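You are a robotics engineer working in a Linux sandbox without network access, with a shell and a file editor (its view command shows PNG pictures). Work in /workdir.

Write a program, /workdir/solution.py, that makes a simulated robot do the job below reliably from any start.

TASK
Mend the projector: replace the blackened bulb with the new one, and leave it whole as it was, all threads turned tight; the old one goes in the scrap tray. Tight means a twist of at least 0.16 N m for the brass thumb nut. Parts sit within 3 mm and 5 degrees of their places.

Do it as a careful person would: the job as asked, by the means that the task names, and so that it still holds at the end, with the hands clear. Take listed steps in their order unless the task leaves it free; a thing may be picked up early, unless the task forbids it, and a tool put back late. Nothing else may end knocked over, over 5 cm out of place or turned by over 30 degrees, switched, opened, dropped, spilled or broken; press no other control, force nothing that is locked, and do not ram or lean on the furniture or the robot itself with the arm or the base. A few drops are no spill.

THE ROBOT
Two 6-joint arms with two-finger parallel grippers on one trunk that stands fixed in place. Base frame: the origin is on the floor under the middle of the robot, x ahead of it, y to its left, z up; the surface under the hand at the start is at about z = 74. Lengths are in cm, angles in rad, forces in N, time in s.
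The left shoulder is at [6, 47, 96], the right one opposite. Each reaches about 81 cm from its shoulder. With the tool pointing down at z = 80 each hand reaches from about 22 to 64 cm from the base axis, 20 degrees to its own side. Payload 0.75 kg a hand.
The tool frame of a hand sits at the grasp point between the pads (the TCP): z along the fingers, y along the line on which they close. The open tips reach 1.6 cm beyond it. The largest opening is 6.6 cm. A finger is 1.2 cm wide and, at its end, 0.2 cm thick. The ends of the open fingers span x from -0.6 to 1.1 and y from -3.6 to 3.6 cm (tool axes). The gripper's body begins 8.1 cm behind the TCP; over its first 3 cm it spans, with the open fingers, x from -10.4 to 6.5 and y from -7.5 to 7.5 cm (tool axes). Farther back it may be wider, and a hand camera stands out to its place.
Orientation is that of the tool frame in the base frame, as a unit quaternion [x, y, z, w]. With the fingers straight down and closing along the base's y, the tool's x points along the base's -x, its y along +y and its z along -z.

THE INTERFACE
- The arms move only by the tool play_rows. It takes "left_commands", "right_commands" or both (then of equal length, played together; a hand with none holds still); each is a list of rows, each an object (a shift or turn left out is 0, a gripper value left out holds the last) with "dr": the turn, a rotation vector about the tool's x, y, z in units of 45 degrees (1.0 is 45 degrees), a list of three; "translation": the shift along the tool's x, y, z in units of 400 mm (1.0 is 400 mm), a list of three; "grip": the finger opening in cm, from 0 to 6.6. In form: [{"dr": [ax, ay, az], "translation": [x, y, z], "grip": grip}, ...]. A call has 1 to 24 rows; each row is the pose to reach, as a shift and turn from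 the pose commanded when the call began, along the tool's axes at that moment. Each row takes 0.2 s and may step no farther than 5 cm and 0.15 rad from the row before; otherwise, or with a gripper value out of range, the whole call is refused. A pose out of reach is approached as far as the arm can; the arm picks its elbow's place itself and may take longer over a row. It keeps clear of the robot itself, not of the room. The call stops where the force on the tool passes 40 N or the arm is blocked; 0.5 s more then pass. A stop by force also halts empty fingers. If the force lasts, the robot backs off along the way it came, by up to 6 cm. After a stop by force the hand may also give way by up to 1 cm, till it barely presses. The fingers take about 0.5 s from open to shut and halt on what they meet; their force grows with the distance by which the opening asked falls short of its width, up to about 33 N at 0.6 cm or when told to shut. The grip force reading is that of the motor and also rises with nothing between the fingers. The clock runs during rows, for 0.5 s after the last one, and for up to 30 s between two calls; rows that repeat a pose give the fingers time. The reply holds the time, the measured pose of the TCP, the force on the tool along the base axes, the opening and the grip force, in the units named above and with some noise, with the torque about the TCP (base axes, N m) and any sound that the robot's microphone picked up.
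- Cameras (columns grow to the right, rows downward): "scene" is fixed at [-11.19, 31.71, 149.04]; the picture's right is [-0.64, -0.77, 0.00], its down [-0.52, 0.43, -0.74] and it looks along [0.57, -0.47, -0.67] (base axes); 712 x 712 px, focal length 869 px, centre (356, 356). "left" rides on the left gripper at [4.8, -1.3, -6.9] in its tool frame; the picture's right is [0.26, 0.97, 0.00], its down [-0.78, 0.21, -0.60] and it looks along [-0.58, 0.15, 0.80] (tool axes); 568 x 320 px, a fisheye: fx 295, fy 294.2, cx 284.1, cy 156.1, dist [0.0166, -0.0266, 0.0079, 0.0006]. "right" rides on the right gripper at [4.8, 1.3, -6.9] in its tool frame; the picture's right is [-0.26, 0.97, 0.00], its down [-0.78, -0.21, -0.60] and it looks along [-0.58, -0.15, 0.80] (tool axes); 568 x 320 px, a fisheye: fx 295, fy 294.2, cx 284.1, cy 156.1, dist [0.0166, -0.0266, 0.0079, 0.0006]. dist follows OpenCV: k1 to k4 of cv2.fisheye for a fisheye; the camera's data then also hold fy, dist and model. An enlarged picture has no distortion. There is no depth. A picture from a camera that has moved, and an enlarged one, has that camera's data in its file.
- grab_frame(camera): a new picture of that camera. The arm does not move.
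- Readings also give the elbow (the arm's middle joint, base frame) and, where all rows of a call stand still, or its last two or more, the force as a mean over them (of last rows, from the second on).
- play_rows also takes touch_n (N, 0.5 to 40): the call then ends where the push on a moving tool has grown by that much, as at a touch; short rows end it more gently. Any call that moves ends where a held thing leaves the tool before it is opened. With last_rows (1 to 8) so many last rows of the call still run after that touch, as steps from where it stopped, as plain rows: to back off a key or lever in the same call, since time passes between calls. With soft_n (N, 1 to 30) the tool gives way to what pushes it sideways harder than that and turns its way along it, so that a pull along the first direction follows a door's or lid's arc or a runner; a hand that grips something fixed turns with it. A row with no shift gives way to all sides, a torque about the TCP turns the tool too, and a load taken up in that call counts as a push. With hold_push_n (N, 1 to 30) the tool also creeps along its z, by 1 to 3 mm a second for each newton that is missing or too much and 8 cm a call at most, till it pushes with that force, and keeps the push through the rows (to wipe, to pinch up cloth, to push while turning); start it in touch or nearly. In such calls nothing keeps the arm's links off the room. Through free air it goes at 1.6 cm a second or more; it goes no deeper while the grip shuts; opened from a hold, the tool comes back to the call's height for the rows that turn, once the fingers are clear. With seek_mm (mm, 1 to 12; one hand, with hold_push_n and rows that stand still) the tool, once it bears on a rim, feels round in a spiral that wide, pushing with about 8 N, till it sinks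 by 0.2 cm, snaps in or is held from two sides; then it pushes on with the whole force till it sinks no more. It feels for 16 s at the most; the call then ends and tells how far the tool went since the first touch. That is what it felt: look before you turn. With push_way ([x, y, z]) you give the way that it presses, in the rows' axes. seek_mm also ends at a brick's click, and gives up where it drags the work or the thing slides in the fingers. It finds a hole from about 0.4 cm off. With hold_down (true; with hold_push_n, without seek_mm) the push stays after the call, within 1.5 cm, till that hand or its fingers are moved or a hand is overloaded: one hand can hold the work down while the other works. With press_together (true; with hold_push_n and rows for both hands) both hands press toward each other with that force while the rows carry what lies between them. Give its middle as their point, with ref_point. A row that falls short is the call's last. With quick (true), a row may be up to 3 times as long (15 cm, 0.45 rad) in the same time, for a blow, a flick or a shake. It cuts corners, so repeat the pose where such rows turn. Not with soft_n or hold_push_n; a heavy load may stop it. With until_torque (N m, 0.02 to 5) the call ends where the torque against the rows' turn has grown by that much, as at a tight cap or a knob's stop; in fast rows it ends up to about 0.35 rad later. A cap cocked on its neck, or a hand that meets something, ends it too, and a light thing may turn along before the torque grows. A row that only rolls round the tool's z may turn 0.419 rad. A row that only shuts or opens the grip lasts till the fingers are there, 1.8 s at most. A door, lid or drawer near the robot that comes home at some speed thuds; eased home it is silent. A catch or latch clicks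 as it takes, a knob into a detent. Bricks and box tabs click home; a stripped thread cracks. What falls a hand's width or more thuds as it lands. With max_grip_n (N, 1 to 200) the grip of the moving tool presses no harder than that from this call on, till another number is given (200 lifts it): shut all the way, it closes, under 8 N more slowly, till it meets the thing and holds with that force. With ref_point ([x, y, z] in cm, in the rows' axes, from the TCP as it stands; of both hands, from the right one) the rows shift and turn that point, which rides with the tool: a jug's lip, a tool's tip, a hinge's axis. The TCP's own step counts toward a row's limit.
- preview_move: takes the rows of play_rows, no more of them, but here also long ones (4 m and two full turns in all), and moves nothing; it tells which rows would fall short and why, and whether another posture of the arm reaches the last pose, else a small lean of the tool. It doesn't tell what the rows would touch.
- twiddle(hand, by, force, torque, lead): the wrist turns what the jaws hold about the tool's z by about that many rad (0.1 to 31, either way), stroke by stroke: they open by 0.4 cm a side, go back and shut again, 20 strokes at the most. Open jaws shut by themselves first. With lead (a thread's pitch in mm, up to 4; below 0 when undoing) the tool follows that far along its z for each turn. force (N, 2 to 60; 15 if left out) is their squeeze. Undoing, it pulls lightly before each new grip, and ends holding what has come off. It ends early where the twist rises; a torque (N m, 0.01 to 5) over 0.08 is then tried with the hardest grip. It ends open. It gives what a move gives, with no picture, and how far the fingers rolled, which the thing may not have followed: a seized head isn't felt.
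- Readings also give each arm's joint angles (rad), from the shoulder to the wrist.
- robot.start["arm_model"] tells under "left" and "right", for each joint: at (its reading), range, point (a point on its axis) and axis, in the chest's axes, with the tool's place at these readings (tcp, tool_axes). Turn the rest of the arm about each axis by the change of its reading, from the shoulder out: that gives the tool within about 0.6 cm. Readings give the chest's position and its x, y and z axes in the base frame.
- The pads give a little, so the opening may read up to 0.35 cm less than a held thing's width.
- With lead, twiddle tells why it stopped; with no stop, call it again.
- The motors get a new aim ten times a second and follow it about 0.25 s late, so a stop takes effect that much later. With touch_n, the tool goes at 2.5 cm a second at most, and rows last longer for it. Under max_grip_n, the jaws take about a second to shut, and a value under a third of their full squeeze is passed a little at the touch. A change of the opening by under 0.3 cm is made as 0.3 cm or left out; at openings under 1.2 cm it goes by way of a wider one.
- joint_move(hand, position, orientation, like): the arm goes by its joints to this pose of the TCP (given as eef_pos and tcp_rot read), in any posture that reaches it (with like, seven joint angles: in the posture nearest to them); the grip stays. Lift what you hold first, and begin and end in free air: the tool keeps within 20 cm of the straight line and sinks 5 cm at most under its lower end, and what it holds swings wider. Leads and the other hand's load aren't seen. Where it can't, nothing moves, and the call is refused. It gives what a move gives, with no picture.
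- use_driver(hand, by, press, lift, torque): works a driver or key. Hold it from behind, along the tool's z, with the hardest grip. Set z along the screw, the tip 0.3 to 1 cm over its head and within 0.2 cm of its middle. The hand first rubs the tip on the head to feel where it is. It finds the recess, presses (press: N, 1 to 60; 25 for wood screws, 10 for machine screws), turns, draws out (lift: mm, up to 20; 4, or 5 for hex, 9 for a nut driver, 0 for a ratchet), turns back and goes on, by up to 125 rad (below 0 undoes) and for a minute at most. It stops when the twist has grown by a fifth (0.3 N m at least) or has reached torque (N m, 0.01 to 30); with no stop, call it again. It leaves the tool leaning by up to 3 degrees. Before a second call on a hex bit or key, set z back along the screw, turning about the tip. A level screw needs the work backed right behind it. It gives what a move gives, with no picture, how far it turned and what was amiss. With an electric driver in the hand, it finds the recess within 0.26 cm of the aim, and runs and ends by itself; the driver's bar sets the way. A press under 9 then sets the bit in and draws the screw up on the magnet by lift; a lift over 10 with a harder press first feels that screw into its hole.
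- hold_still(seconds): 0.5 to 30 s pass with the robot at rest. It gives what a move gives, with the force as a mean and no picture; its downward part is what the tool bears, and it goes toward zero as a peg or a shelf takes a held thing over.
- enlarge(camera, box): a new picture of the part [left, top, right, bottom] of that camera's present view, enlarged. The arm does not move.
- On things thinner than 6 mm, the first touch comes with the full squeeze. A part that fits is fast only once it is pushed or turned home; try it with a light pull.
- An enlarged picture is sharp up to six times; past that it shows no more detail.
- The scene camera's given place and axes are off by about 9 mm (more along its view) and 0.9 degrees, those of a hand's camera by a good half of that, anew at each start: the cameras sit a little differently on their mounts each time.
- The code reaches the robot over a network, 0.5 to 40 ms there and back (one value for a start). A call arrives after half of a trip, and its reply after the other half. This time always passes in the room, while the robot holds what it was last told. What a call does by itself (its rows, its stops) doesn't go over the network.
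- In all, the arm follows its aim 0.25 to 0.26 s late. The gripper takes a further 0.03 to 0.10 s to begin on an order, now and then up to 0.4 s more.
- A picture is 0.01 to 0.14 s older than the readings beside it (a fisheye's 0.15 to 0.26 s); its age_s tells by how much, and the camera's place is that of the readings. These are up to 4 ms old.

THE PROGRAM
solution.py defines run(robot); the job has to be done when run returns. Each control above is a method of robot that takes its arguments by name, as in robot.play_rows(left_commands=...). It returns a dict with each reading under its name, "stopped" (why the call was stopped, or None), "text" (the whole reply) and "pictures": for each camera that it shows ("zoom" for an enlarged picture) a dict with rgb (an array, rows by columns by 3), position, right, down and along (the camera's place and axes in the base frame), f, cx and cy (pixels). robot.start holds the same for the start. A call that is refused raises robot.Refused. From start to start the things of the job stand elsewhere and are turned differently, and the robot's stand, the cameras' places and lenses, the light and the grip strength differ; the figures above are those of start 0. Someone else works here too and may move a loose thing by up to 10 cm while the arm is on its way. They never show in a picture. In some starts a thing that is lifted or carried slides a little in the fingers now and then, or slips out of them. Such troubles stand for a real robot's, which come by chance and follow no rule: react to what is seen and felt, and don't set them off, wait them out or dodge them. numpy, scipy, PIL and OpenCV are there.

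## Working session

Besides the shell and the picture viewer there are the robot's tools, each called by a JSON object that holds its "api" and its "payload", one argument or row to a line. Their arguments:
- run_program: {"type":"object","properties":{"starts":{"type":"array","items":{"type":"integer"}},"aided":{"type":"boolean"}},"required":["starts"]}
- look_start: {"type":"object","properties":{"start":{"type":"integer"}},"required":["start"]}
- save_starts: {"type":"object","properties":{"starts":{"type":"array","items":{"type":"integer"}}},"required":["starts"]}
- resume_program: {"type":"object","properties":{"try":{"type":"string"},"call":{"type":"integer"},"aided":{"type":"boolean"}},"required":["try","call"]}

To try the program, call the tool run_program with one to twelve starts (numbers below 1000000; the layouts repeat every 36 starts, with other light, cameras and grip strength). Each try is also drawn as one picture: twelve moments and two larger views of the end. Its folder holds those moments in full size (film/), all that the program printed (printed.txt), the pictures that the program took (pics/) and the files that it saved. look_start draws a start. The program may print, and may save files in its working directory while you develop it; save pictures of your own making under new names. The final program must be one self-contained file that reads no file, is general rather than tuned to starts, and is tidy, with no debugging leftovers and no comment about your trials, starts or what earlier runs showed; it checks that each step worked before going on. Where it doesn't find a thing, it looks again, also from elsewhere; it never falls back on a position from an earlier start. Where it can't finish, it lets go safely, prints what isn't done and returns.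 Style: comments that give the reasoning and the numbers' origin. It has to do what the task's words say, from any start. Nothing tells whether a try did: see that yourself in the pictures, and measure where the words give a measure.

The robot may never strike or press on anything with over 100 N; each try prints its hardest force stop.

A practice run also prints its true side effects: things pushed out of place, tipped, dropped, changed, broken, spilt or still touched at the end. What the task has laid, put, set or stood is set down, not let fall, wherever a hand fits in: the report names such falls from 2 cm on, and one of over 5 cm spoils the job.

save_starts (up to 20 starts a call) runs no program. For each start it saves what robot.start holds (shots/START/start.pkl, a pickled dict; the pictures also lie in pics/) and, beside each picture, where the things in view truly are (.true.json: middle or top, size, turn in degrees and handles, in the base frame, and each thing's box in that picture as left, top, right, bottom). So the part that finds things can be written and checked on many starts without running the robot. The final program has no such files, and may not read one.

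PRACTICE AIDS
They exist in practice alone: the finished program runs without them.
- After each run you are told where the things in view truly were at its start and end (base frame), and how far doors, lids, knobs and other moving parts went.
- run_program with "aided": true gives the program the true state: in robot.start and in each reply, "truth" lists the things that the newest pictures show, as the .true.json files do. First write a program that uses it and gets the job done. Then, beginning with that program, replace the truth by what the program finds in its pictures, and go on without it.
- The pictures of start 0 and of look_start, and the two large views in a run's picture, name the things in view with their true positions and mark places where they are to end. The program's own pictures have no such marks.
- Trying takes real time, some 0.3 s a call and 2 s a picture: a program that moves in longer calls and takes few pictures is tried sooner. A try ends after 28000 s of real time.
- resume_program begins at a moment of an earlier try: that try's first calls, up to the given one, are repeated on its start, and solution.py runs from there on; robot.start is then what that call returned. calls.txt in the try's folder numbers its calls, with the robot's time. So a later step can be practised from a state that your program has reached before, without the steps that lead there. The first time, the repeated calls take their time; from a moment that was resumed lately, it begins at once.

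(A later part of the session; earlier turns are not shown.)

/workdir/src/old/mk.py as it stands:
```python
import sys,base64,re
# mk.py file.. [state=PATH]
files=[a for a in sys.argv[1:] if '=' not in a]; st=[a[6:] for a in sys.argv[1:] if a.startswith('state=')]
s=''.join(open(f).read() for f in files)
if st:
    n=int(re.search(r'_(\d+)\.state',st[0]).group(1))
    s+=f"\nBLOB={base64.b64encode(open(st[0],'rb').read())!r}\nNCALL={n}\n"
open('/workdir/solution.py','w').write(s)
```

```bash
cd /workdir; cat src/c_things.py; cat src/mk.py; cat dev/l.py dev/o.py dev/sub.py
```

```text
# ------------------------------------------------------------------ the things

TABLE, BOARD = 74.0, 75.0  # heights of the table and of the lap board on it
BOARD_SPAN = (-9.5, 9.5, -22.6, 39.4)
SOCKET = shift(0, 4.3, 0)  # in the projector's frame, whose origin is the stud's foot, on the lamp plate
FURNITURE = [box(-40, 60, -70, 90, 60, TABLE), box(*BOARD_SPAN, TABLE, BOARD),
             box(-2.5, 2.5, -12.2, -7.2, BOARD, 76.8)]  # the last is the wooden block
# The leaflet, 26.5 cm high, stands anywhere behind this plane, which leans back by 20 degrees as it does.
LEAFLET = placed(pose(turn(EY * 20 * DEG), (0, 0, TABLE)), [box(0, 40, -60, 60, -1, 28.5)])
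STAND = box(-30, 19, -70, 70, 0, 83.5)  # the robot's own, in the base frame


def floor_under(x, y):
    x0, x1, y0, y1 = BOARD_SPAN
    return BOARD if x0 < x < x1 and y0 < y < y1 else TABLE


def louvre_edges():
    """Six slots of 4 x 0.3 cm, 0.8 apart. Their short ends count double, as they alone tell x."""
    parts = []
    for y, s in itertools.product(2.4 + 0.8 * np.arange(6), (-1, 1)):
        parts.append(line((-2, y + 0.15 * s, 0), (2, y + 0.15 * s, 0), 0.45, s * EY, LIGHT))
        parts += [line((2 * s, y - 0.15, 0), (2 * s, y + 0.15, 0), 0.3, s * EX, LIGHT, 0.1)] * 2
    return np.vstack(parts)


COVER_TOP = np.vstack([louvre_edges(), box_outline(-2.9, 2.9, -2, 7.6, 0, 0, EZ, ANY, 0.45), circle(0.43, 0, LIGHT)])


def projector_edges(eye):
    over = apply(inv(SOCKET), eye)
    socket = np.vstack([cylinder_outline(1.75, 0, 0.5, over, -LIGHT), circle(0.8, 1.5, LIGHT, 0.25)])
    return np.vstack([box_outline(-4.8, 4.8, -3, 22.7, -5, -0.6, eye, WARM, 0.9, bevel=0.6, trim=0.8),
                      box_outline(-2.5, 2.5, -1.6, 7.05, -0.6, 0, eye, ANY, 0.6), moved(SOCKET, socket),
                      flanks(0.3, 3, 10, eye, ANY, 0.5)])


def nut_edges(eye):
    return cylinder_outline(1.27, 0, 1.5, eye, -YELLOW, 0.2)


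def glass_edges(eye):
    top = circle(2.15, 0, ANY)
    return np.vstack([cylinder_outline(2.15, -8.6, 0, eye, -GREEN), top[facing(top, eye)], circle(0.68, 0, ANY, 0.25)])


def bulb_edges(eye, is_new):
    """Brass base and collar, glass and round tip. The new bulb is greyer than wood and board and has
    a mirror for a tip; the old one is dark all over."""
    centre, sight = EZ * 2.5, unit(eye - EZ * 2.5)
    u = unit(np.cross(sight, EZ + 1e-3))
    a = np.linspace(0, 2 * np.pi, 20, endpoint=False)[:, None]
    out = np.cos(a) * u + np.sin(a) * np.cross(sight, u)
    dip = 1.2 / np.linalg.norm(eye - centre)  # seen from near, a ball's outline lies toward the eye
    dome = samples(centre + 1.2 * (out * np.sqrt(1 - dip ** 2) + dip * sight), np.cross(sight, out), out, ANY if is_new else LIGHT)
    seams = np.vstack([circle(1.12, -1.85, -YELLOW, 0.3, 10)] + [circle(1.2, 2.48, ANY, 0.2, 10)] * is_new)
    return np.vstack([flanks(0.72, -3.7, -2.4, eye, -YELLOW, 0.2), rim(0.7, -3.72, -1, eye, -YELLOW, 0.25),
                      flanks(1.06, -2.4, -1.85, eye, -YELLOW, 0.15), seams[facing(seams, eye)], dome[dome[:, 2] > 2.5],
                      flanks(1.21, -1.7, 2.4, eye, WARM if is_new else LIGHT, 0.3)])


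def tray_edges(eye):
    return box_outline(-3.75, 3.75, -5.75, 5.75, 0, 2.2, eye, -RED, 0.5, trim=0.9)


class Thing:
    """A rigid thing. It stands by itself, sits on the projector or is held by an arm (its parent)."""

    def __init__(self, name, parts, edges, gap, foot=0.0, symmetry=0, seat=None, lift=0.0, squeeze=0):
        self.name, self.parts, self.edges = name, parts, edges
        self.gap = gap  # about half the width of its finest marks
        self.foot = foot  # how far its origin lies above what it stands on
        self.symmetry = symmetry  # the turn after which it looks the same again; 0 if round
        self.seat, self.lift = seat, lift  # its pose on the projector, and how far it must rise to come free
        self.squeeze = squeeze  # N
        # The spread of its pose at rest; what is left of an arm's faults makes it seem tilted and raised.
        self.spread = np.array([0.4 * DEG, 0.4 * DEG, 5 * DEG, 0.5, 0.5, 0.15])
        self.points = np.vstack([fill(part, 1.0) for part in parts])
        self.parent, self.local, self.grasp = None, None, None
        self.lost = True  # it has to be searched for

    @property
    def T(self):
        return self.local if self.parent is None else self.parent.T @ self.local

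    def set(self, T, parent=None):
        self.parent, self.local, self.lost = parent, T if parent is None else inv(parent.T) @ T, False

    def resting(self, x, y, yaw):
        return yawed(yaw, (x, y, floor_under(x, y) + self.foot))

    def yaw(self, T):
        return heading(T[:3, 0])


class Bulb(Thing):
    """7.6 x 2.5 cm, with the origin in its middle and z toward the tip. It rests lying."""

    def __init__(self, name):
        parts = [cylinder(0.75, -3.8, -2.4), cylinder(1.1, -2.4, -1.85), cylinder(1.25, -1.85, 2.6), cylinder(0.75, 2.6, 3.55)]
        super().__init__(name, parts, lambda eye: bulb_edges(eye, "new" in name), gap=0.3, foot=1.25, symmetry=2 * np.pi,
                         seat=SOCKET @ shift(0, 0, 4.1), lift=3.0, squeeze=20)

    @staticmethod
    def lying(x, y, floor, yaw, rise=0.0):
        """With the tip toward yaw and raised by the angle rise, just touching the floor."""
        height = max(radius * np.cos(rise) - z * np.sin(rise) for radius, z in ((0.75, -3.8), (1.25, -1.85), (1.25, 2.55)))
        return pose(turn(EZ * yaw) @ turn(EY * (np.pi / 2 - rise)), (x, y, floor + height))

    def resting(self, x, y, yaw):
        # With its middle just beyond the board's long edge, it slopes from that edge down to the table.
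        outward, beyond = np.sign(x) * np.cos(yaw), abs(x) - BOARD_SPAN[1]
        slope = np.arcsin((BOARD - TABLE) / (2.5 + beyond / abs(outward))) if 0.2 < beyond < 3 * abs(outward) else 0
        return self.lying(x, y, floor_under(x - 0.2 * np.sign(x), y), yaw, -np.sign(outward) * slope)

    def yaw(self, T):
        return heading(T[:3, 2])


def make_things():
    body = [box(-4.8, 4.8, -3, 22.7, -5, -1.2), box(-4.3, 4.3, -2.5, 22.2, -1.2, -0.6),  # the base, rounded on top
            box(-2.5, 2.5, -1.6, 7.05, -0.6, 0), cylinder(0.3, 0, 10.2),  # lamp plate and stud
            *placed(SOCKET, [cylinder(1.75, 0, 0.5), cylinder(1.25, 0.5, 1.5)]),
            box(-3.2, 3.2, 9.8, 18, -0.6, 8), box(-6.5, 6.5, 13.3, 14.7, 2, 8.2), box(-2.4, 2.4, 18, 22.7, 2, 7)]  # the optics
    projector = Thing("projector", body, projector_edges, gap=0.4, foot=5.0, symmetry=2 * np.pi)
    # The cover's origin is its hole, the glass's the middle of its top, the nut's and the tray's that of their feet.
    cover = Thing("cover", [box(-2.9, 2.9, -2, 7.6, -9.8, 0)], lambda eye: COVER_TOP, gap=0.15, foot=9.8, symmetry=2 * np.pi,
                  seat=shift(0, 0, 9.2), lift=11.8, squeeze=25)
    nut = Thing("nut", [cylinder(1.3, 0, 1.5)], nut_edges, gap=0.3, seat=cover.seat, lift=2.2, squeeze=12)
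    glass = Thing("heat glass", [cylinder(2.15, -8.6, 0)], glass_edges, gap=0.4, foot=8.6,
                  seat=SOCKET @ shift(0, 0, 8.6), lift=9.2, squeeze=14)
    walls = [box(-3.75, 3.75, s * 5.5 - 0.25, s * 5.5 + 0.25, 0, 2.2) for s in (-1, 1)]
    walls += [box(s * 3.5 - 0.25, s * 3.5 + 0.25, -5.75, 5.75, 0, 2.2) for s in (-1, 1)]
    tray = Thing("tray", walls + [box(-3.75, 3.75, -5.75, 5.75, 0, 0.4)], tray_edges, gap=0.45, symmetry=np.pi)
    return projector, cover, nut, glass, Bulb("old bulb"), Bulb("new bulb"), tray
import sys,base64,re
# mk.py [extra files] [state=PATH] [UNTIL=n] [ATTEMPTS=n] [final]
args=sys.argv[1:]
files=[f'/workdir/src/{f}.py' for f in ('a_geo','b_arm','c_things','d_room','e_job','f_job')+(() if 'final' in args else ('z_dev',))]+[a for a in args if a.endswith('.py')]
s=''.join(open(f).read() for f in files)
for a in args:
    if a.startswith('state='):
        n=int(re.search(r'_(\d+)\.state',a).group(1)); s+=f"\nBLOB={base64.b64encode(open(a[6:],'rb').read())!r}\nNCALL={n}\n"
    elif '=' in a: s+=a+'\n'
compile(s,'solution.py','exec'); open('/workdir/solution.py','w').write(s)
import pickle,sys,numpy as np
np.set_printoptions(precision=2,suppress=True,linewidth=220)
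run,side,a,b=sys.argv[1],sys.argv[2],int(sys.argv[3]),int(sys.argv[4])
off=int(sys.argv[5]) if len(sys.argv)>5 else 0
L=pickle.load(open(f'/workdir/runs/{run}/log.pkl','rb'))
for i,(n,kw,d) in enumerate(L):
    k=i+1+off
    if not a<=k<=b: continue
    e=d['est'][side]; T=e['T']; pad=T[:3,:3]@[0.43,0,1.5]+T[:3,3]
    if n=='grab_frame': print(k,'pic',[x for x in d if 'joint' in x]); continue
    if side+'_commands' not in kw and n=='play_rows': continue
    aim=L[min(i+1,len(L)-1)][2]['est'][side]['aim']
    o={k:(len(v) if isinstance(v,list) else v) for k,v in kw.items()}
    print(k,f"{d['time_s']:.1f}",' '.join(f'{k[:3]}={v}' for k,v in o.items()),pad,'q',np.round(e['q']*1000).astype(int),'daim',np.round((aim-e['aim'])*1000).astype(int),'lag',np.round((aim-e['q'])*1000).astype(int),'F',d[side+'_contact_force'],'Mz',d[side+'_wrist_torque'][2],'w',d[side+'_gripper_width'],d[side+'_finger_force'],d['stopped'] or '')
# o.py COLS SCALE run:call,call ... -> overlay of the logged best fit (green good, magenta bad)
exec(open('/workdir/dev/v.py').read())
def room_at(v,d):
    room=Room(FakeRobot(0)); N={t.name:t for t in room.things}
    for a in room.arms:
        e=d['est'][a.side]; a.mount=e['mount']; a.width=e['width']; a.q=e['q']; a.base=np.eye(4); a.base=e['T']@inv(a.T)
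    for n,T,p in d['things']:
        t=N[n]
        if T is None: t.local=None; t.parent=None
        else: t.set(T,None if p is None else N.get(p) or room.arms[p=='right'])
    return room,N
def load(run,calls):
    L=pickle.load(open(f'/workdir/runs/{run}/log.pkl','rb'))
    off=int(open(f'/workdir/runs/{run}/trace.txt').readline().split()[0][1:])
    fs={int(f.split('/')[-1].split('_')[0]):f for f in glob.glob(f'/workdir/runs/{run}/pics/*.png')}
    fs=[fs[k] for k in sorted(fs) if k>0]
    cs=[(i+1+off,n,kw,d) for i,(n,kw,d) in enumerate(L) if d['pictures']]
    for f,(i,n,kw,d) in zip(fs[-len(cs):],cs):
        if calls is not None and i not in calls: continue
        p=dict(list(d['pictures'].values())[0]); p['rgb']=np.array(Image.open(f).convert('RGB'))
        v=View(p); v.raw=p["rgb"]; v.cam=kw['camera']; v.call=i; v.extra=d['extra']; v.truth=d.get('truth'); v.run=run; v.d=d
        room,N=room_at(v,d); a=room.arms[v.cam=='right']; v.arm=a
        v.T=a.T@a.mount; v.mask=a.finger_mask()
        yield v,room,N
def show(room,v,th,T,tag,s=1):
    im=cv2.resize(bright(v),None,fx=s,fy=s,interpolation=cv2.INTER_CUBIC)
    E=moved(T,room.visible(th,T,v.T[:3,3]))
    if len(E):
        m,n,ok,seen=find_edges(v,E,v.T,2); r=np.abs(((v.project(E[:,:3])-m)*n).sum(1)); g=ok&(r<1.2)
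        draw(im,v,E[g,:3],(0,255,0),s,1); draw(im,v,E[seen&~g,:3],(255,0,255),s,1)
    return label(im,tag)
def crop(im,v,T,s,w,h):
    u=(v.project(T[:3,3])*s).astype(int); x=int(np.clip(u[0]-w//2,0,im.shape[1]-w)); y=int(np.clip(u[1]-h//2,0,im.shape[0]-h))
    return im[y:y+h,x:x+w].copy()
if __name__=='__main__':
    cols,s=int(sys.argv[1]),float(sys.argv[2]); ims=[]
    for a in sys.argv[3:]:
        run,calls=a.split(':')
        for v,room,N in load(run,[int(c) for c in calls.split(',')]):
            if not v.extra: ims.append(label(bright(v),f'{run} {v.call}')); continue
            n,T,good,shown,score,tag=max(v.extra,key=lambda e:e[2]*e[4]); tag=f'{run[4:]} {v.call} {n} {good}/{shown} {score:.2f}'
            im=show(room,v,N[n],T,tag,s)
            ims.append(im if s==1 else label(crop(im,v,T,s,400,320),tag))
    sheet(ims,cols)
def sub(f,a,b):
    f='/workdir/src/'+f+'.py'
    s=open(f).read(); assert s.count(a)==1,(f,a,s.count(a)); open(f,'w').write(s.replace(a,b))
```

```bash
cd /workdir; cat src/a_geo.py
```

```text
"""Changes the bulb of a slide projector.

Steps: unscrew the thumb nut; set nut, cover and heat glass aside; pull the blackened bulb while
the other hand holds the projector down, and lay it in the tray; stand the new bulb in the socket
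and press it till it clicks; put glass and cover back; turn the nut tight.

The joints' readings are off by degrees, so each arm is first calibrated against the cover's
louvres, and each thing is located by the hand's own camera just before the hand acts on it.
All poses are 4 x 4 matrices in cm. The world frame has its origin on the floor under the
projector's stud, y toward the lens and z up, as the projector stood at the beginning.
The things' dimensions were measured in calibrated pictures of them.
"""

import itertools
from collections import namedtuple

import cv2
import numpy as np
from scipy.optimize import least_squares
from scipy.spatial.distance import cdist
from scipy.spatial.transform import Rotation

DEG = np.pi / 180
EX, EY, EZ = np.eye(3)


class Trouble(Exception):
    """A step did not work."""


# ------------------------------------------------------------------ geometry

def pose(rot=None, pos=(0, 0, 0)):
    T = np.eye(4)
    if rot is not None:
        T[:3, :3] = rot
    T[:3, 3] = pos
    return T


def shift(x=0.0, y=0.0, z=0.0):
    return pose(None, (x, y, z))


def turn(vec):
    return cv2.Rodrigues(np.asarray(vec, float))[0]


def yawed(angle, pos=(0, 0, 0)):
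    return pose(turn(EZ * angle), pos)


def inv(T):
    return pose(T[:3, :3].T, -T[:3, :3].T @ T[:3, 3])


def rotvec(R):
    return Rotation.from_matrix(R).as_rotvec()


def unit(v):
    v = np.asarray(v, float)
    return v / (np.linalg.norm(v, axis=-1, keepdims=True) + 1e-12)


def apply(T, points):
    return np.asarray(points, float) @ T[:3, :3].T + T[:3, 3]


def nearest_rotation(M):
    u, _, vt = np.linalg.svd(M)
    return u @ vt


def nudge(T, x):
    """T turned by x[:3] about its own origin and shifted by x[3:], in the outer axes."""
    return pose(turn(x[:3]) @ T[:3, :3], T[:3, 3] + x[3:])


def between(A, B):
    """The nudge that takes A to B."""
    return np.r_[rotvec(B[:3, :3] @ A[:3, :3].T), B[:3, 3] - A[:3, 3]]


def angle_between(u, v):
    return np.arccos(np.clip(unit(u) @ unit(v), -1, 1))


def angle_about(axis, u, v):
    """The turn about an axis that takes u toward v."""
    return np.arctan2(np.linalg.det([axis, u, v]), u @ v - (u @ axis) * (v @ axis))


def heading(v):
    return np.arctan2(v[1], v[0])


def tool_down(yaw=0.0, lean=0.0):
    """Fingers down; the camera looks toward the compass angle yaw. A positive lean swings
    the wrist that way too, so that the camera, which then is on top, looks more steeply down."""
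    return turn(EZ * yaw) @ np.diag([-1.0, 1.0, -1.0]) @ turn(EY * lean)


def tipped(toward, angle):
    """The turn that tips an upright thing's top toward a compass angle."""
    return turn(np.array([-np.sin(toward), np.cos(toward), 0]) * angle)


def box(x0, x1, y0, y1, z0, z1):
    return shift((x0 + x1) / 2, (y0 + y1) / 2, (z0 + z1) / 2), ((x1 - x0) / 2, (y1 - y0) / 2, (z1 - z0) / 2), False


def cylinder(radius, z0, z1, y=0.0):
    return shift(0, y, (z0 + z1) / 2), (radius, radius, (z1 - z0) / 2), True


def placed(T, parts):
    return [(T @ at, half, is_round) for at, half, is_round in parts]


def fill(part, step):
    """Points on the faces of a box or cylinder, about step cm apart."""
    at, half, is_round = part
    grid = np.stack(np.meshgrid(*(np.linspace(-1, 1, int(2 * h / step) + 2) for h in half)), -1).reshape(-1, 3)
    grid = grid[np.abs(grid).max(1) > 0.99]
    if is_round:
        grid[:, :2] = unit(grid[:, :2]) * np.abs(grid[:, :2]).max(1, keepdims=True)
    return apply(at, grid * half)


class Solids:
    """Boxes and cylinders, for distances and lines of sight."""

    def __init__(self, parts):
        inverses = np.array([inv(at) for at, _, _ in parts])
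        self.rot, self.pos = inverses[:, :3, :3].reshape(-1, 3).T, inverses[:, :3, 3].ravel()
        self.half = np.array([half for _, half, _ in parts], float)
        self.round = np.array([is_round for _, _, is_round in parts])

    def distance(self, points):
        """From each point to the nearest solid; negative inside."""
        x, y, z = np.abs(points @ self.rot + self.pos).reshape(len(points), -1, 3).transpose(2, 0, 1)
        x, y = np.where(self.round, np.hypot(x, y), x) - self.half[:, 0], np.where(self.round, -1e3, y - self.half[:, 1])
        z = z - self.half[:, 2]
        outside = np.sqrt(np.maximum(x, 0) ** 2 + np.maximum(y, 0) ** 2 + np.maximum(z, 0) ** 2)
        return (outside + np.minimum(np.maximum(np.maximum(x, y), z), 0)).min(1)

    def hide(self, points, eye):
        """Which points have a solid between them and the eye."""
        if len(points) == 0:
            return np.zeros(0, bool)
        steps = np.minimum(np.geomspace(0.4, 18, 26), np.linalg.norm(eye - points, axis=1, keepdims=True))
        rays = points[:, None] + unit(eye - points)[:, None] * steps[..., None]
        return (self.distance(rays.reshape(-1, 3)).reshape(len(points), -1) < -0.08).any(1)


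# ------------------------------------------------------------------ pictures

class View:
    """One picture with its lens model; T is the camera's pose (x right, y down, z along)."""

    def __init__(self, pic):
        self.f = np.array([pic["f"], pic.get("fy", pic["f"])], float)
        self.c = np.array([pic["cx"], pic["cy"]], float) - 0.5
        self.k = np.array(pic["dist"], float) if pic.get("model") == "fisheye" else None
        axes = np.column_stack([pic["right"], pic["down"], pic["along"]])
        self.T = pose(nearest_rotation(axes), pic["position"])
        self.mask = np.zeros(pic["rgb"].shape[:2], bool)
        # Colours are compared as ratios, the same in shadow as in light; 12 keeps the grain of black down.
        self.rgb = cv2.GaussianBlur(np.asarray(pic["rgb"], np.float32) + 12, (0, 0), 0.8)

    def _bend(self, t):
        t2 = np.minimum(t * t, 2.0)
        return 1 + t2 * (self.k[0] + t2 * (self.k[1] + t2 * (self.k[2] + t2 * self.k[3])))

    def project(self, points, T=None):
        T = self.T if T is None else T
        Q = (np.asarray(points, float) - T[:3, 3]) @ T[:3, :3]
        if self.k is None:
            return Q[..., :2] / np.maximum(Q[..., 2:], 1e-2) * self.f + self.c
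        r = np.sqrt(Q[..., :1] ** 2 + Q[..., 1:2] ** 2) + 1e-9
        t = np.arctan2(r, Q[..., 2:])
        return Q[..., :2] * (t * self._bend(t) / r) * self.f + self.c

    def shows(self, uv):
        h, w = self.mask.shape
        u, v = uv[..., 0], uv[..., 1]
        inside = (u > 3) & (u < w - 4) & (v > 3) & (v < h - 4)
        return inside & ~self.mask[np.clip(v + 0.5, 0, h - 1).astype(int), np.clip(u + 0.5, 0, w - 1).astype(int)]

    def colour(self, uv, how=cv2.INTER_LINEAR):
        """Red, green and blue at a table of pixels."""
        uv = np.clip(uv, -1e4, 1e4).astype(np.float32)
        return cv2.remap(self.rgb, uv[..., 0], uv[..., 1], how, borderMode=cv2.BORDER_REPLICATE)


# An edge model is a table of samples: point, tangent, a way across the edge, and a tint. The tint
# weighs the three colours so that their sum rises along that way; ANY stands for any change at all.
LIGHT = np.array([1, 1, 1]) / 3
WARM = np.array([0.7, 0, -0.7])
YELLOW = np.array([0, 0.8, -0.8])
GREEN = np.array([-0.6, 1, -0.4])
RED = np.array([0.8, -1, 0.2])
ANY = np.zeros(3)


def samples(points, tangents, ways, tint):
    return np.hstack(np.broadcast_arrays(points, tangents, ways, tint)).astype(float)


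def line(a, b, step, way, tint, trim=0.15):
    a, b = np.array(a, float), np.array(b, float)
    length = np.linalg.norm(b - a) - 2 * trim
    n = max(1, int(length / step))
    t = trim + (np.arange(n) + 0.5) / n * length
    return samples(a + t[:, None] * unit(b - a), unit(b - a), way, tint)


def circle(radius, z, tint, step=0.3, axial=0.0):
    """A circle about the z axis; the tint rises outward, and along z by axial."""
    a = np.linspace(0, 2 * np.pi, max(12, int(2 * np.pi * radius / step)), endpoint=False)
    out = np.stack([np.cos(a), np.sin(a), 0 * a], 1)
    return samples(out * radius + EZ * z, out[:, [1, 0, 2]] * [-1, 1, 0], out + EZ * axial, tint)


def facing(edges, eye):
    """Which samples on a cylinder about the z axis lie on its side toward the eye."""
    return ((eye - edges[:, :3])[:, :2] * edges[:, :2]).sum(1) > 0


def flanks(radius, z0, z1, eye, tint, step=0.3):
    """The two straight outlines of a cylinder about the z axis; the tint rises outward."""
    if np.hypot(*eye[:2]) < 1.1 * radius:
        return np.zeros((0, 12))
    angles = heading(eye) + np.array([-1, 1]) * np.arccos(radius / np.hypot(*eye[:2]))
    outs = np.stack([np.cos(angles), np.sin(angles), np.zeros(2)], 1)
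    return np.vstack([line(out * radius + EZ * z0, out * radius + EZ * z1, step, out, tint, 0.08) for out in outs])


def rim(radius, z, side, eye, tint, step=0.3):
    """The part of a cylinder's upper (side 1) or lower (-1) rim that is its outline."""
    edges = circle(radius, z, tint, step, side)
    return edges[facing(edges, eye) != (side * (eye[2] - z) > 0)]


def cylinder_outline(radius, z0, z1, eye, tint, step=0.3):
    return np.vstack([rim(radius, z1, 1, eye, tint, step), rim(radius, z0, -1, eye, tint, step),
                      flanks(radius, z0, z1, eye, tint, step)])


def box_outline(x0, x1, y0, y1, z0, z1, eye, tint, step, bevel=0.0, trim=0.3):
    """The outline of a box seen from above: the top's edge, which may be rounded, at its far
    sides and the foot's at its near sides. The tint rises outward."""
    corners = np.array([(x0, y0, 0), (x1, y0, 0), (x1, y1, 0), (x0, y1, 0)], float)
    parts = []
    for a, b, out in zip(corners, np.roll(corners, -1, 0), (-EY, EX, EY, -EX)):
        if (eye - a) @ out > 0:
            parts.append(line(a + EZ * z0, b + EZ * z0, step, out - EZ, tint, trim))
            continue
        centre = EZ * z1 - bevel * (out + EZ)
        sight = eye - a - centre
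        normal = unit(out * sight[2] - EZ * (sight @ out))
        parts.append(line(a + centre + bevel * normal, b + centre + bevel * normal, step, normal, tint, trim))
    return np.vstack(parts)


def moved(T, edges):
    R = T[:3, :3].T
    return np.hstack([apply(T, edges[:, :3]), edges[:, 3:6] @ R, edges[:, 6:9] @ R, edges[:, 9:]])


def contrast(view, edges, eye, moves, gap):
    """For each of the shifts, how well the edges show in the picture, from -1 to 1. The colours
    are compared gap cm to either side, so a match holds within about that distance."""
    if len(edges) == 0:
        return np.zeros(len(moves))
    across = unit(np.cross(edges[:, 3:6], eye[:3, 3] - edges[:, :3]))
    across *= np.sign((across * edges[:, 6:9]).sum(1, keepdims=True)) * gap
    # Seen at a slant, a level gap looks narrower.
    across *= np.clip(np.abs((unit(across) * unit(edges[:, 6:9])).sum(1, keepdims=True)), 0.6, 1)
    high, low = (view.project(edges[:, :3] + s * across + moves[:, None], eye) for s in (1, -1))
    change = np.log(view.colour(high) / view.colour(low))
    rise = np.where(edges[:, 9:].any(1), (change * edges[:, 9:]).sum(2), 0.6 * np.abs(change).mean(2) - 0.03)
    return (np.tanh(rise / 0.15) * (view.shows(high) & view.shows(low))).mean(1)


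def find_edges(view, edges, eye, reach):
    """Looks across each sample, up to reach pixels either way, for the picture's edge.
    Gives the edge points, the search directions, which were found and which were in view."""
    P = edges[:, :3]
    u = view.project(P, eye)
    t = unit(view.project(P + 0.02 * edges[:, 3:6], eye) - u)
    n = np.stack([-t[:, 1], t[:, 0]], 1)
    n *= np.where(((view.project(P + 0.02 * edges[:, 6:9], eye) - u) * n).sum(1, keepdims=True) < 0, -1, 1)
    k = np.arange(-reach - 1, reach + 1.01, 0.5)
    across = u[:, None] + k[None, :, None] * n[:, None]
    values = sum(view.colour(across + s * t[:, None], cv2.INTER_CUBIC) for s in (-1.2, 0, 1.2)) / 3
    slope, k = (values[:, 2:] - values[:, :-2]) / values.mean(1, keepdims=True), k[1:-1]
    tint = edges[:, None, 9:]
    # An edge of another tint counts half: light and background can hide the right one.
    S = np.maximum((slope * tint).sum(2), np.where(tint.any(2), 0.5, 1) * np.sqrt((slope ** 2).mean(2)))
    peak = (S[:, 1:-1] >= S[:, 2:]) & (S[:, 1:-1] > S[:, :-2])
    score = np.where(peak, np.minimum(S[:, 1:-1], 0.25) * np.exp(-0.6 * (k[1:-1] / reach) ** 2), 0)
    i, j = np.arange(len(P)), score.argmax(1) + 1
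    a, b, c = S[i, j - 1], S[i, j], S[i, j + 1]
    offset = k[j] + 0.25 * (a - c) / np.minimum(a - 2 * b + c, -1e-9)
    shown = view.shows(u)
    # The cameras' grain gives slopes of up to about 0.02 a pixel.
    return u + offset[:, None] * n, n, shown & (score.max(1) > 0) & (b > 0.025), shown


class Fit:
    """A fitted pose T, the count of samples that lie on an edge and that were in view, and
    what the pictures alone say about a nudge of T: a mean and its covariance."""

    def __init__(self, T, good=0, shown=0, mean=np.zeros(6), cov=np.eye(6) * 1e3):
        self.T, self.good, self.shown, self.mean, self.cov = T, good, shown, mean, cov
        self.share = good / max(shown, 1)


def fit_pose(sights, start, sigma, reaches, tolerance=0.9):
    """Fits one pose to the edges in pictures. sights(T) lists (view, edges, eye_of): the samples
    to use near T, and a function that gives the camera's pose in their frame. The prior is start
    with the spread sigma of a nudge; each round looks as far for edges as the next of the reaches."""
    prior = np.diag(np.asarray(sigma, float) ** -2)
    T = start
    for reach in reaches:
        found, shown = [], 0
        for view, edges, eye_of in sights(T):
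            if len(edges):
                m, n, ok, seen = find_edges(view, edges, eye_of(T), reach)
                found.append((view, edges[ok, :3], m[ok], n[ok], eye_of))
                shown += int(seen.sum())
        if sum(len(f[1]) for f in found) < 8:
            return Fit(start, 0, shown)

        def misses(X):
            return np.concatenate([((v.project(P, eye_of(X)) - m) * n).sum(1) for v, P, m, n, eye_of in found])

        for step in range(5):
            r = misses(T)
            J = np.stack([misses(nudge(T, e * 1e-4)) - r for e in np.eye(6)], 1) / 1e-4
            spread = max(0.5 * tolerance, reach * 0.45 * 0.75 ** step)
            w = 1 / (1 + (r / spread) ** 2) ** 2 / max(spread, tolerance) ** 2
            H, g = (J * w[:, None]).T @ J, (J * w[:, None]).T @ r
            x = -np.linalg.solve(H + prior, g + prior @ between(start, T))
            T = nudge(T, x)
    cov = np.linalg.inv(H + np.diag([4.0] * 3 + [0.01] * 3))
    return Fit(T, int((np.abs(misses(T)) < tolerance).sum()), shown, -cov @ (g + H @ x), cov)
```

```bash
cd /workdir; ls runs | tail -20; for s in 3 0 20; do echo == $s; grep -n "heard" runs/018_start$s/trace.txt | head; sed -n '/===== 9/,$p' runs/018_start$s/trace.txt | cut -c1-220 | head -24; done
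```

```text
015_start20
015_start6
016_start1
016_start18
016_start20
016_start3
016_start4
016_start6
017_start1
017_start18
017_start20
017_start3
017_start4
017_start6
018_start0
018_start2
018_start20
018_start3
018_start4
018_start7
== 3
169:[283 562s] heard: pop
255:[468 866s] heard: snap
[447 830s] ===== 9 press the new bulb home
[447 830s] plan new bulb 2.3 0.2s ('left', 'lean 1', array([ 0. , -0. ,  1.4]))
[449 838s] travel left [ 0.1   4.08 92.29] q [ 0.66  0.39  1.5   0.01  1.26 -0.8 ] err [-0.1  -0.3  -0.13] 0.5s
[451 840s]  match projector OK 77 108 0.93 d [-0.19  0.03  0.12] [0.04 0.06 1.44] TRUE [ 0.   9.8 82.6] y-90 t0 err [0.17 0.01 0.13]
[451 840s]  seated new bulb [-0.15  0.07  0.37] TRUE [ 0.   4.4 84.2] y97 t0 err [-0.08 -0.02  0.4 ]
[454 845s]  match projector OK 65 105 0.90 d [-0.02 -0.01  0.07] [-0.07  0.14  0.67] TRUE [ 0.   9.8 82.6] y-90 t0 err [ 0.04 -0.    0.06]
[454 845s]  seated new bulb [-0.15  0.07  0.37] TRUE [ 0.   4.4 84.2] y97 t0 err [-0.15 -0.02  0.34]
[464 860s]  advance left [-0.13  3.99 87.45] short 0.08 F [ 0.5 -0.1  2.4] err [ 0.18 -0.08  0.09]
[465 862s] pinch new bulb 2.38 pad in thing [ 0.18 -0.04  1.42]
[466 863s]  push left -8 at [ 0.03  3.96 87.45] F [ 0.6 -0.7 12. ] w 2.38
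[467 865s]  push left -12 at [ 0.03  3.95 87.44] F [-1.   1.5 17.4] w 2.38
[468 866s] heard: snap
[468 866s]  push left -16 at [ 0.03  3.97 87.35] F [ 3.1 -0.4 18.7] w 2.38
[469 868s]  push left -20 at [ 0.07  3.97 87.35] F [ 2.5 -2.3 25.1] w 2.38
[470 870s]  push left -24 at [ 0.06  3.98 87.32] F [ 0.  -0.4 25. ] w 2.38
[471 871s]  push left -28 at [ 0.06  4.   87.2 ] F [ 4.  -2.7 27.6] w 2.37
[472 873s]  push left -32 at [ 0.04  4.07 86.81] F [ 5.8 -4.5 27.6] w 2.37
[473 874s]  push left 0 at [ 0.03  4.04 86.79] F [-0.8  1.   0.9] w 2.37
[475 878s] TROUBLE the new bulb did not click
[479 883s] plan new bulb 2.3 0.2s ('left', 'lean 1', array([ 0. , -0. ,  1.4]))
[480 886s] travel left [-0.23  4.11 92.35] q [ 0.66  0.38  1.51 -0.    1.26 -0.76] err [ 0.   -0.11  0.03] 0.1s
[482 887s]  match projector OK 80 110 0.91 d [0.   0.04 0.12] [-0.    0.13 -0.59] TRUE [ 0.   9.8 82.6] y-90 t0 err [0.14 0.03 0.12]
[482 887s]  seated new bulb [-0.15  0.07  0.37] TRUE [ 0.   4.4 84.1] y97 t0 err [-0.1   0.01  0.49]
[485 890s]  match projector OK 69 105 0.89 d [ 0.01 -0.01  0.09] [-0.06  0.19  1.02] TRUE [ 0.   9.8 82.6] y-90 t0 err [-0.02  0.03  0.07]
== 0
174:[312 619s] heard: pop
244:[453 856s] heard: snap
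[433 823s] ===== 9 press the new bulb home
[433 823s] plan new bulb 2.3 0.2s ('left', 'lean 1', array([0. , 0. , 1.4]))
[436 831s] travel right [-10.79 -52.1  105.66] q [-0.09 -0.51  2.05  0.12  1.58 -0.03] err [-0.41 -0.01  0.01] 0.1s
[437 836s] travel left [ 0.13  4.32 92.27] q [ 0.89  0.5   1.33 -0.03  1.32 -0.49] err [-0.22 -0.14 -0.14] 0.1s
[438 836s]  match projector OK 73 97 0.86 d [0.06 0.03 0.1 ] [-0.04  0.01  1.39] TRUE [ 0.   9.8 82.6] y-90 t0 err [ 0.14 -0.    0.09]
[438 836s]  seated new bulb [0.05 0.25 0.3 ] TRUE [ 0.   4.4 84.2] y-37 t0 err [0.1  0.15 0.29]
[441 840s]  match projector OK 58 85 0.95 d [-0.02  0.06  0.15] [-0.05  0.01  0.49] TRUE [ 0.   9.8 82.6] y-90 t0 err [0.04 0.06 0.14]
[441 840s]  seated new bulb [0.05 0.25 0.3 ] TRUE [ 0.   4.4 84.2] y-37 t0 err [0.04 0.21 0.34]
[450 851s]  advance left [ 0.09  4.26 87.45] short 0.06 F [ 1.6 -0.8  1.5] err [0.08 0.04 0.06]
[451 852s] pinch new bulb 2.38 pad in thing [-0.08 -0.05  1.42]
[452 854s]  push left -8 at [ 0.14  4.21 87.47] F [ 1.  -1.9 12.8] w 2.38
[453 856s] heard: snap
[453 856s]  push left -12 at [ 0.04  4.23 87.35] F [-1.7  0.6 16.6] w 2.38
[454 857s]  push left -16 at [ 0.02  4.24 87.35] F [ 1.8 -3.1 21.6] w 2.38
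[455 859s]  push left -20 at [ 0.03  4.26 87.34] F [ 0.7 -1.9 23.6] w 2.38
[456 860s]  push left -24 at [ 0.02  4.28 87.24] F [ 2.3 -4.6 26.2] w 2.38
[457 862s]  push left -28 at [-0.01  4.34 86.9 ] F [ 4.2 -4.8 27.5] w 2.36
[458 863s]  push left -32 at [-0.06  4.52 86.09] F [ 4.2 -4.5 26.6] w 2.4
[459 865s]  push left 0 at [-0.06  4.5  85.99] F [-4.3  4.   0.4] w 2.36
[461 869s] TROUBLE the new bulb did not click
[466 875s] plan new bulb 2.3 0.2s ('left', 'lean 1', array([0. , 0. , 1.4]))
[467 877s] travel left [ 0.04  4.44 92.35] q [ 0.88  0.51  1.33 -0.02  1.33 -0.47] err [ 0.05  0.05 -0.87] 0.1s
[469 878s]  match projector OK 71 107 0.90 d [-0.02 -0.04  0.11] [-0.08  0.04  0.19] TRUE [ 0.   9.8 82.6] y-90 t0 err [-0.02  0.02  0.1 ]
[469 878s]  seated new bulb [0.05 0.25 0.3 ] TRUE [ 0.   4.4 84.1] y-38 t0 err [0.   0.18 0.4 ]
== 20
166:[285 582s] heard: pop
235:[421 830s] heard: snap
[399 792s] ===== 9 press the new bulb home
[399 792s] plan new bulb 2.2 0.2s ('left', 'lean 1', array([ 0. , -0. ,  1.4]))
[402 801s] travel right [ -9.16 -62.88 105.64] q [-0.1  -0.51  2.06  0.07  1.54 -0.09] err [-0.22 -0.05 -0.24] 0.1s
[403 806s] travel left [ 0.23  4.04 92.4 ] q [ 0.72  0.27  1.67  0.01  1.23 -1.09] err [-0.14  0.21 -0.12] 0.1s
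[404 806s]  match projector OK 85 121 0.95 d [-0.18 -0.1   0.07] [-0.01  0.04  0.85] TRUE [ 0.   9.8 82.6] y-90 t0 err [ 0.05 -0.05  0.07]
[404 806s]  seated new bulb [0.04 0.15 0.55] TRUE [ 0.   4.4 84.2] y-82 t0 err [0.08 0.   0.52]
[407 810s]  match projector OK 89 113 0.93 d [-0.01  0.06  0.06] [ 0.05 -0.01 -0.31] TRUE [ 0.   9.8 82.6] y-90 t0 err [0.09 0.01 0.07]
[407 810s]  seated new bulb [0.04 0.15 0.55] TRUE [ 0.   4.4 84.2] y-82 t0 err [0.09 0.05 0.51]
[418 825s]  advance left [ 0.02  4.   87.61] short -0.02 F [ 0.4 -0.3  2. ] err [ 0.04  0.02 -0.02]
[419 827s] pinch new bulb 2.38 pad in thing [ 0.04 -0.03  1.3 ]
[420 828s]  push left -8 at [ 0.06  4.06 87.48] F [-1.1  1.7 14.5] w 2.38
[421 830s] heard: snap
[421 830s]  push left -12 at [-0.01  4.09 87.36] F [-1.7  2.  16.1] w 2.38
[422 831s]  push left -16 at [-0.    4.09 87.35] F [-1.3  1.1 22. ] w 2.38
[423 833s]  push left -20 at [-0.01  4.08 87.35] F [-0.4  0.4 24.5] w 2.38
[424 834s]  push left -24 at [-0.02  4.09 87.2 ] F [ 2.2 -2.  24.9] w 2.35
[425 836s]  push left -28 at [-0.02  4.12 87.01] F [ 1.9 -1.6 28.7] w 2.35
[426 838s]  push left -32 at [-0.02  4.14 86.65] F [ 5.1 -3.1 27.8] w 2.35
[427 839s]  push left 0 at [-0.02  4.13 86.62] F [-3.4  2.   4.6] w 2.35
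[429 843s] TROUBLE the new bulb did not click
[434 850s] plan new bulb 2.1 0.2s ('left', 'lean 1', array([0. , 0. , 1.4]))
[435 852s] travel left [ 0.1   3.98 92.51] q [ 0.72  0.28  1.66  0.02  1.23 -0.92] err [-0.01  0.1  -0.18] 0.1s
[437 853s]  match projector OK 86 116 0.95 d [-0.04 -0.01  0.07] [ 0.    0.11 -0.67] TRUE [ 0.   9.8 82.6] y-90 t0 err [ 0.18 -0.    0.07]
[437 853s]  seated new bulb [0.04 0.15 0.55] TRUE [ 0.   4.4 84.1] y-81 t0 err [0.11 0.05 0.61]
```

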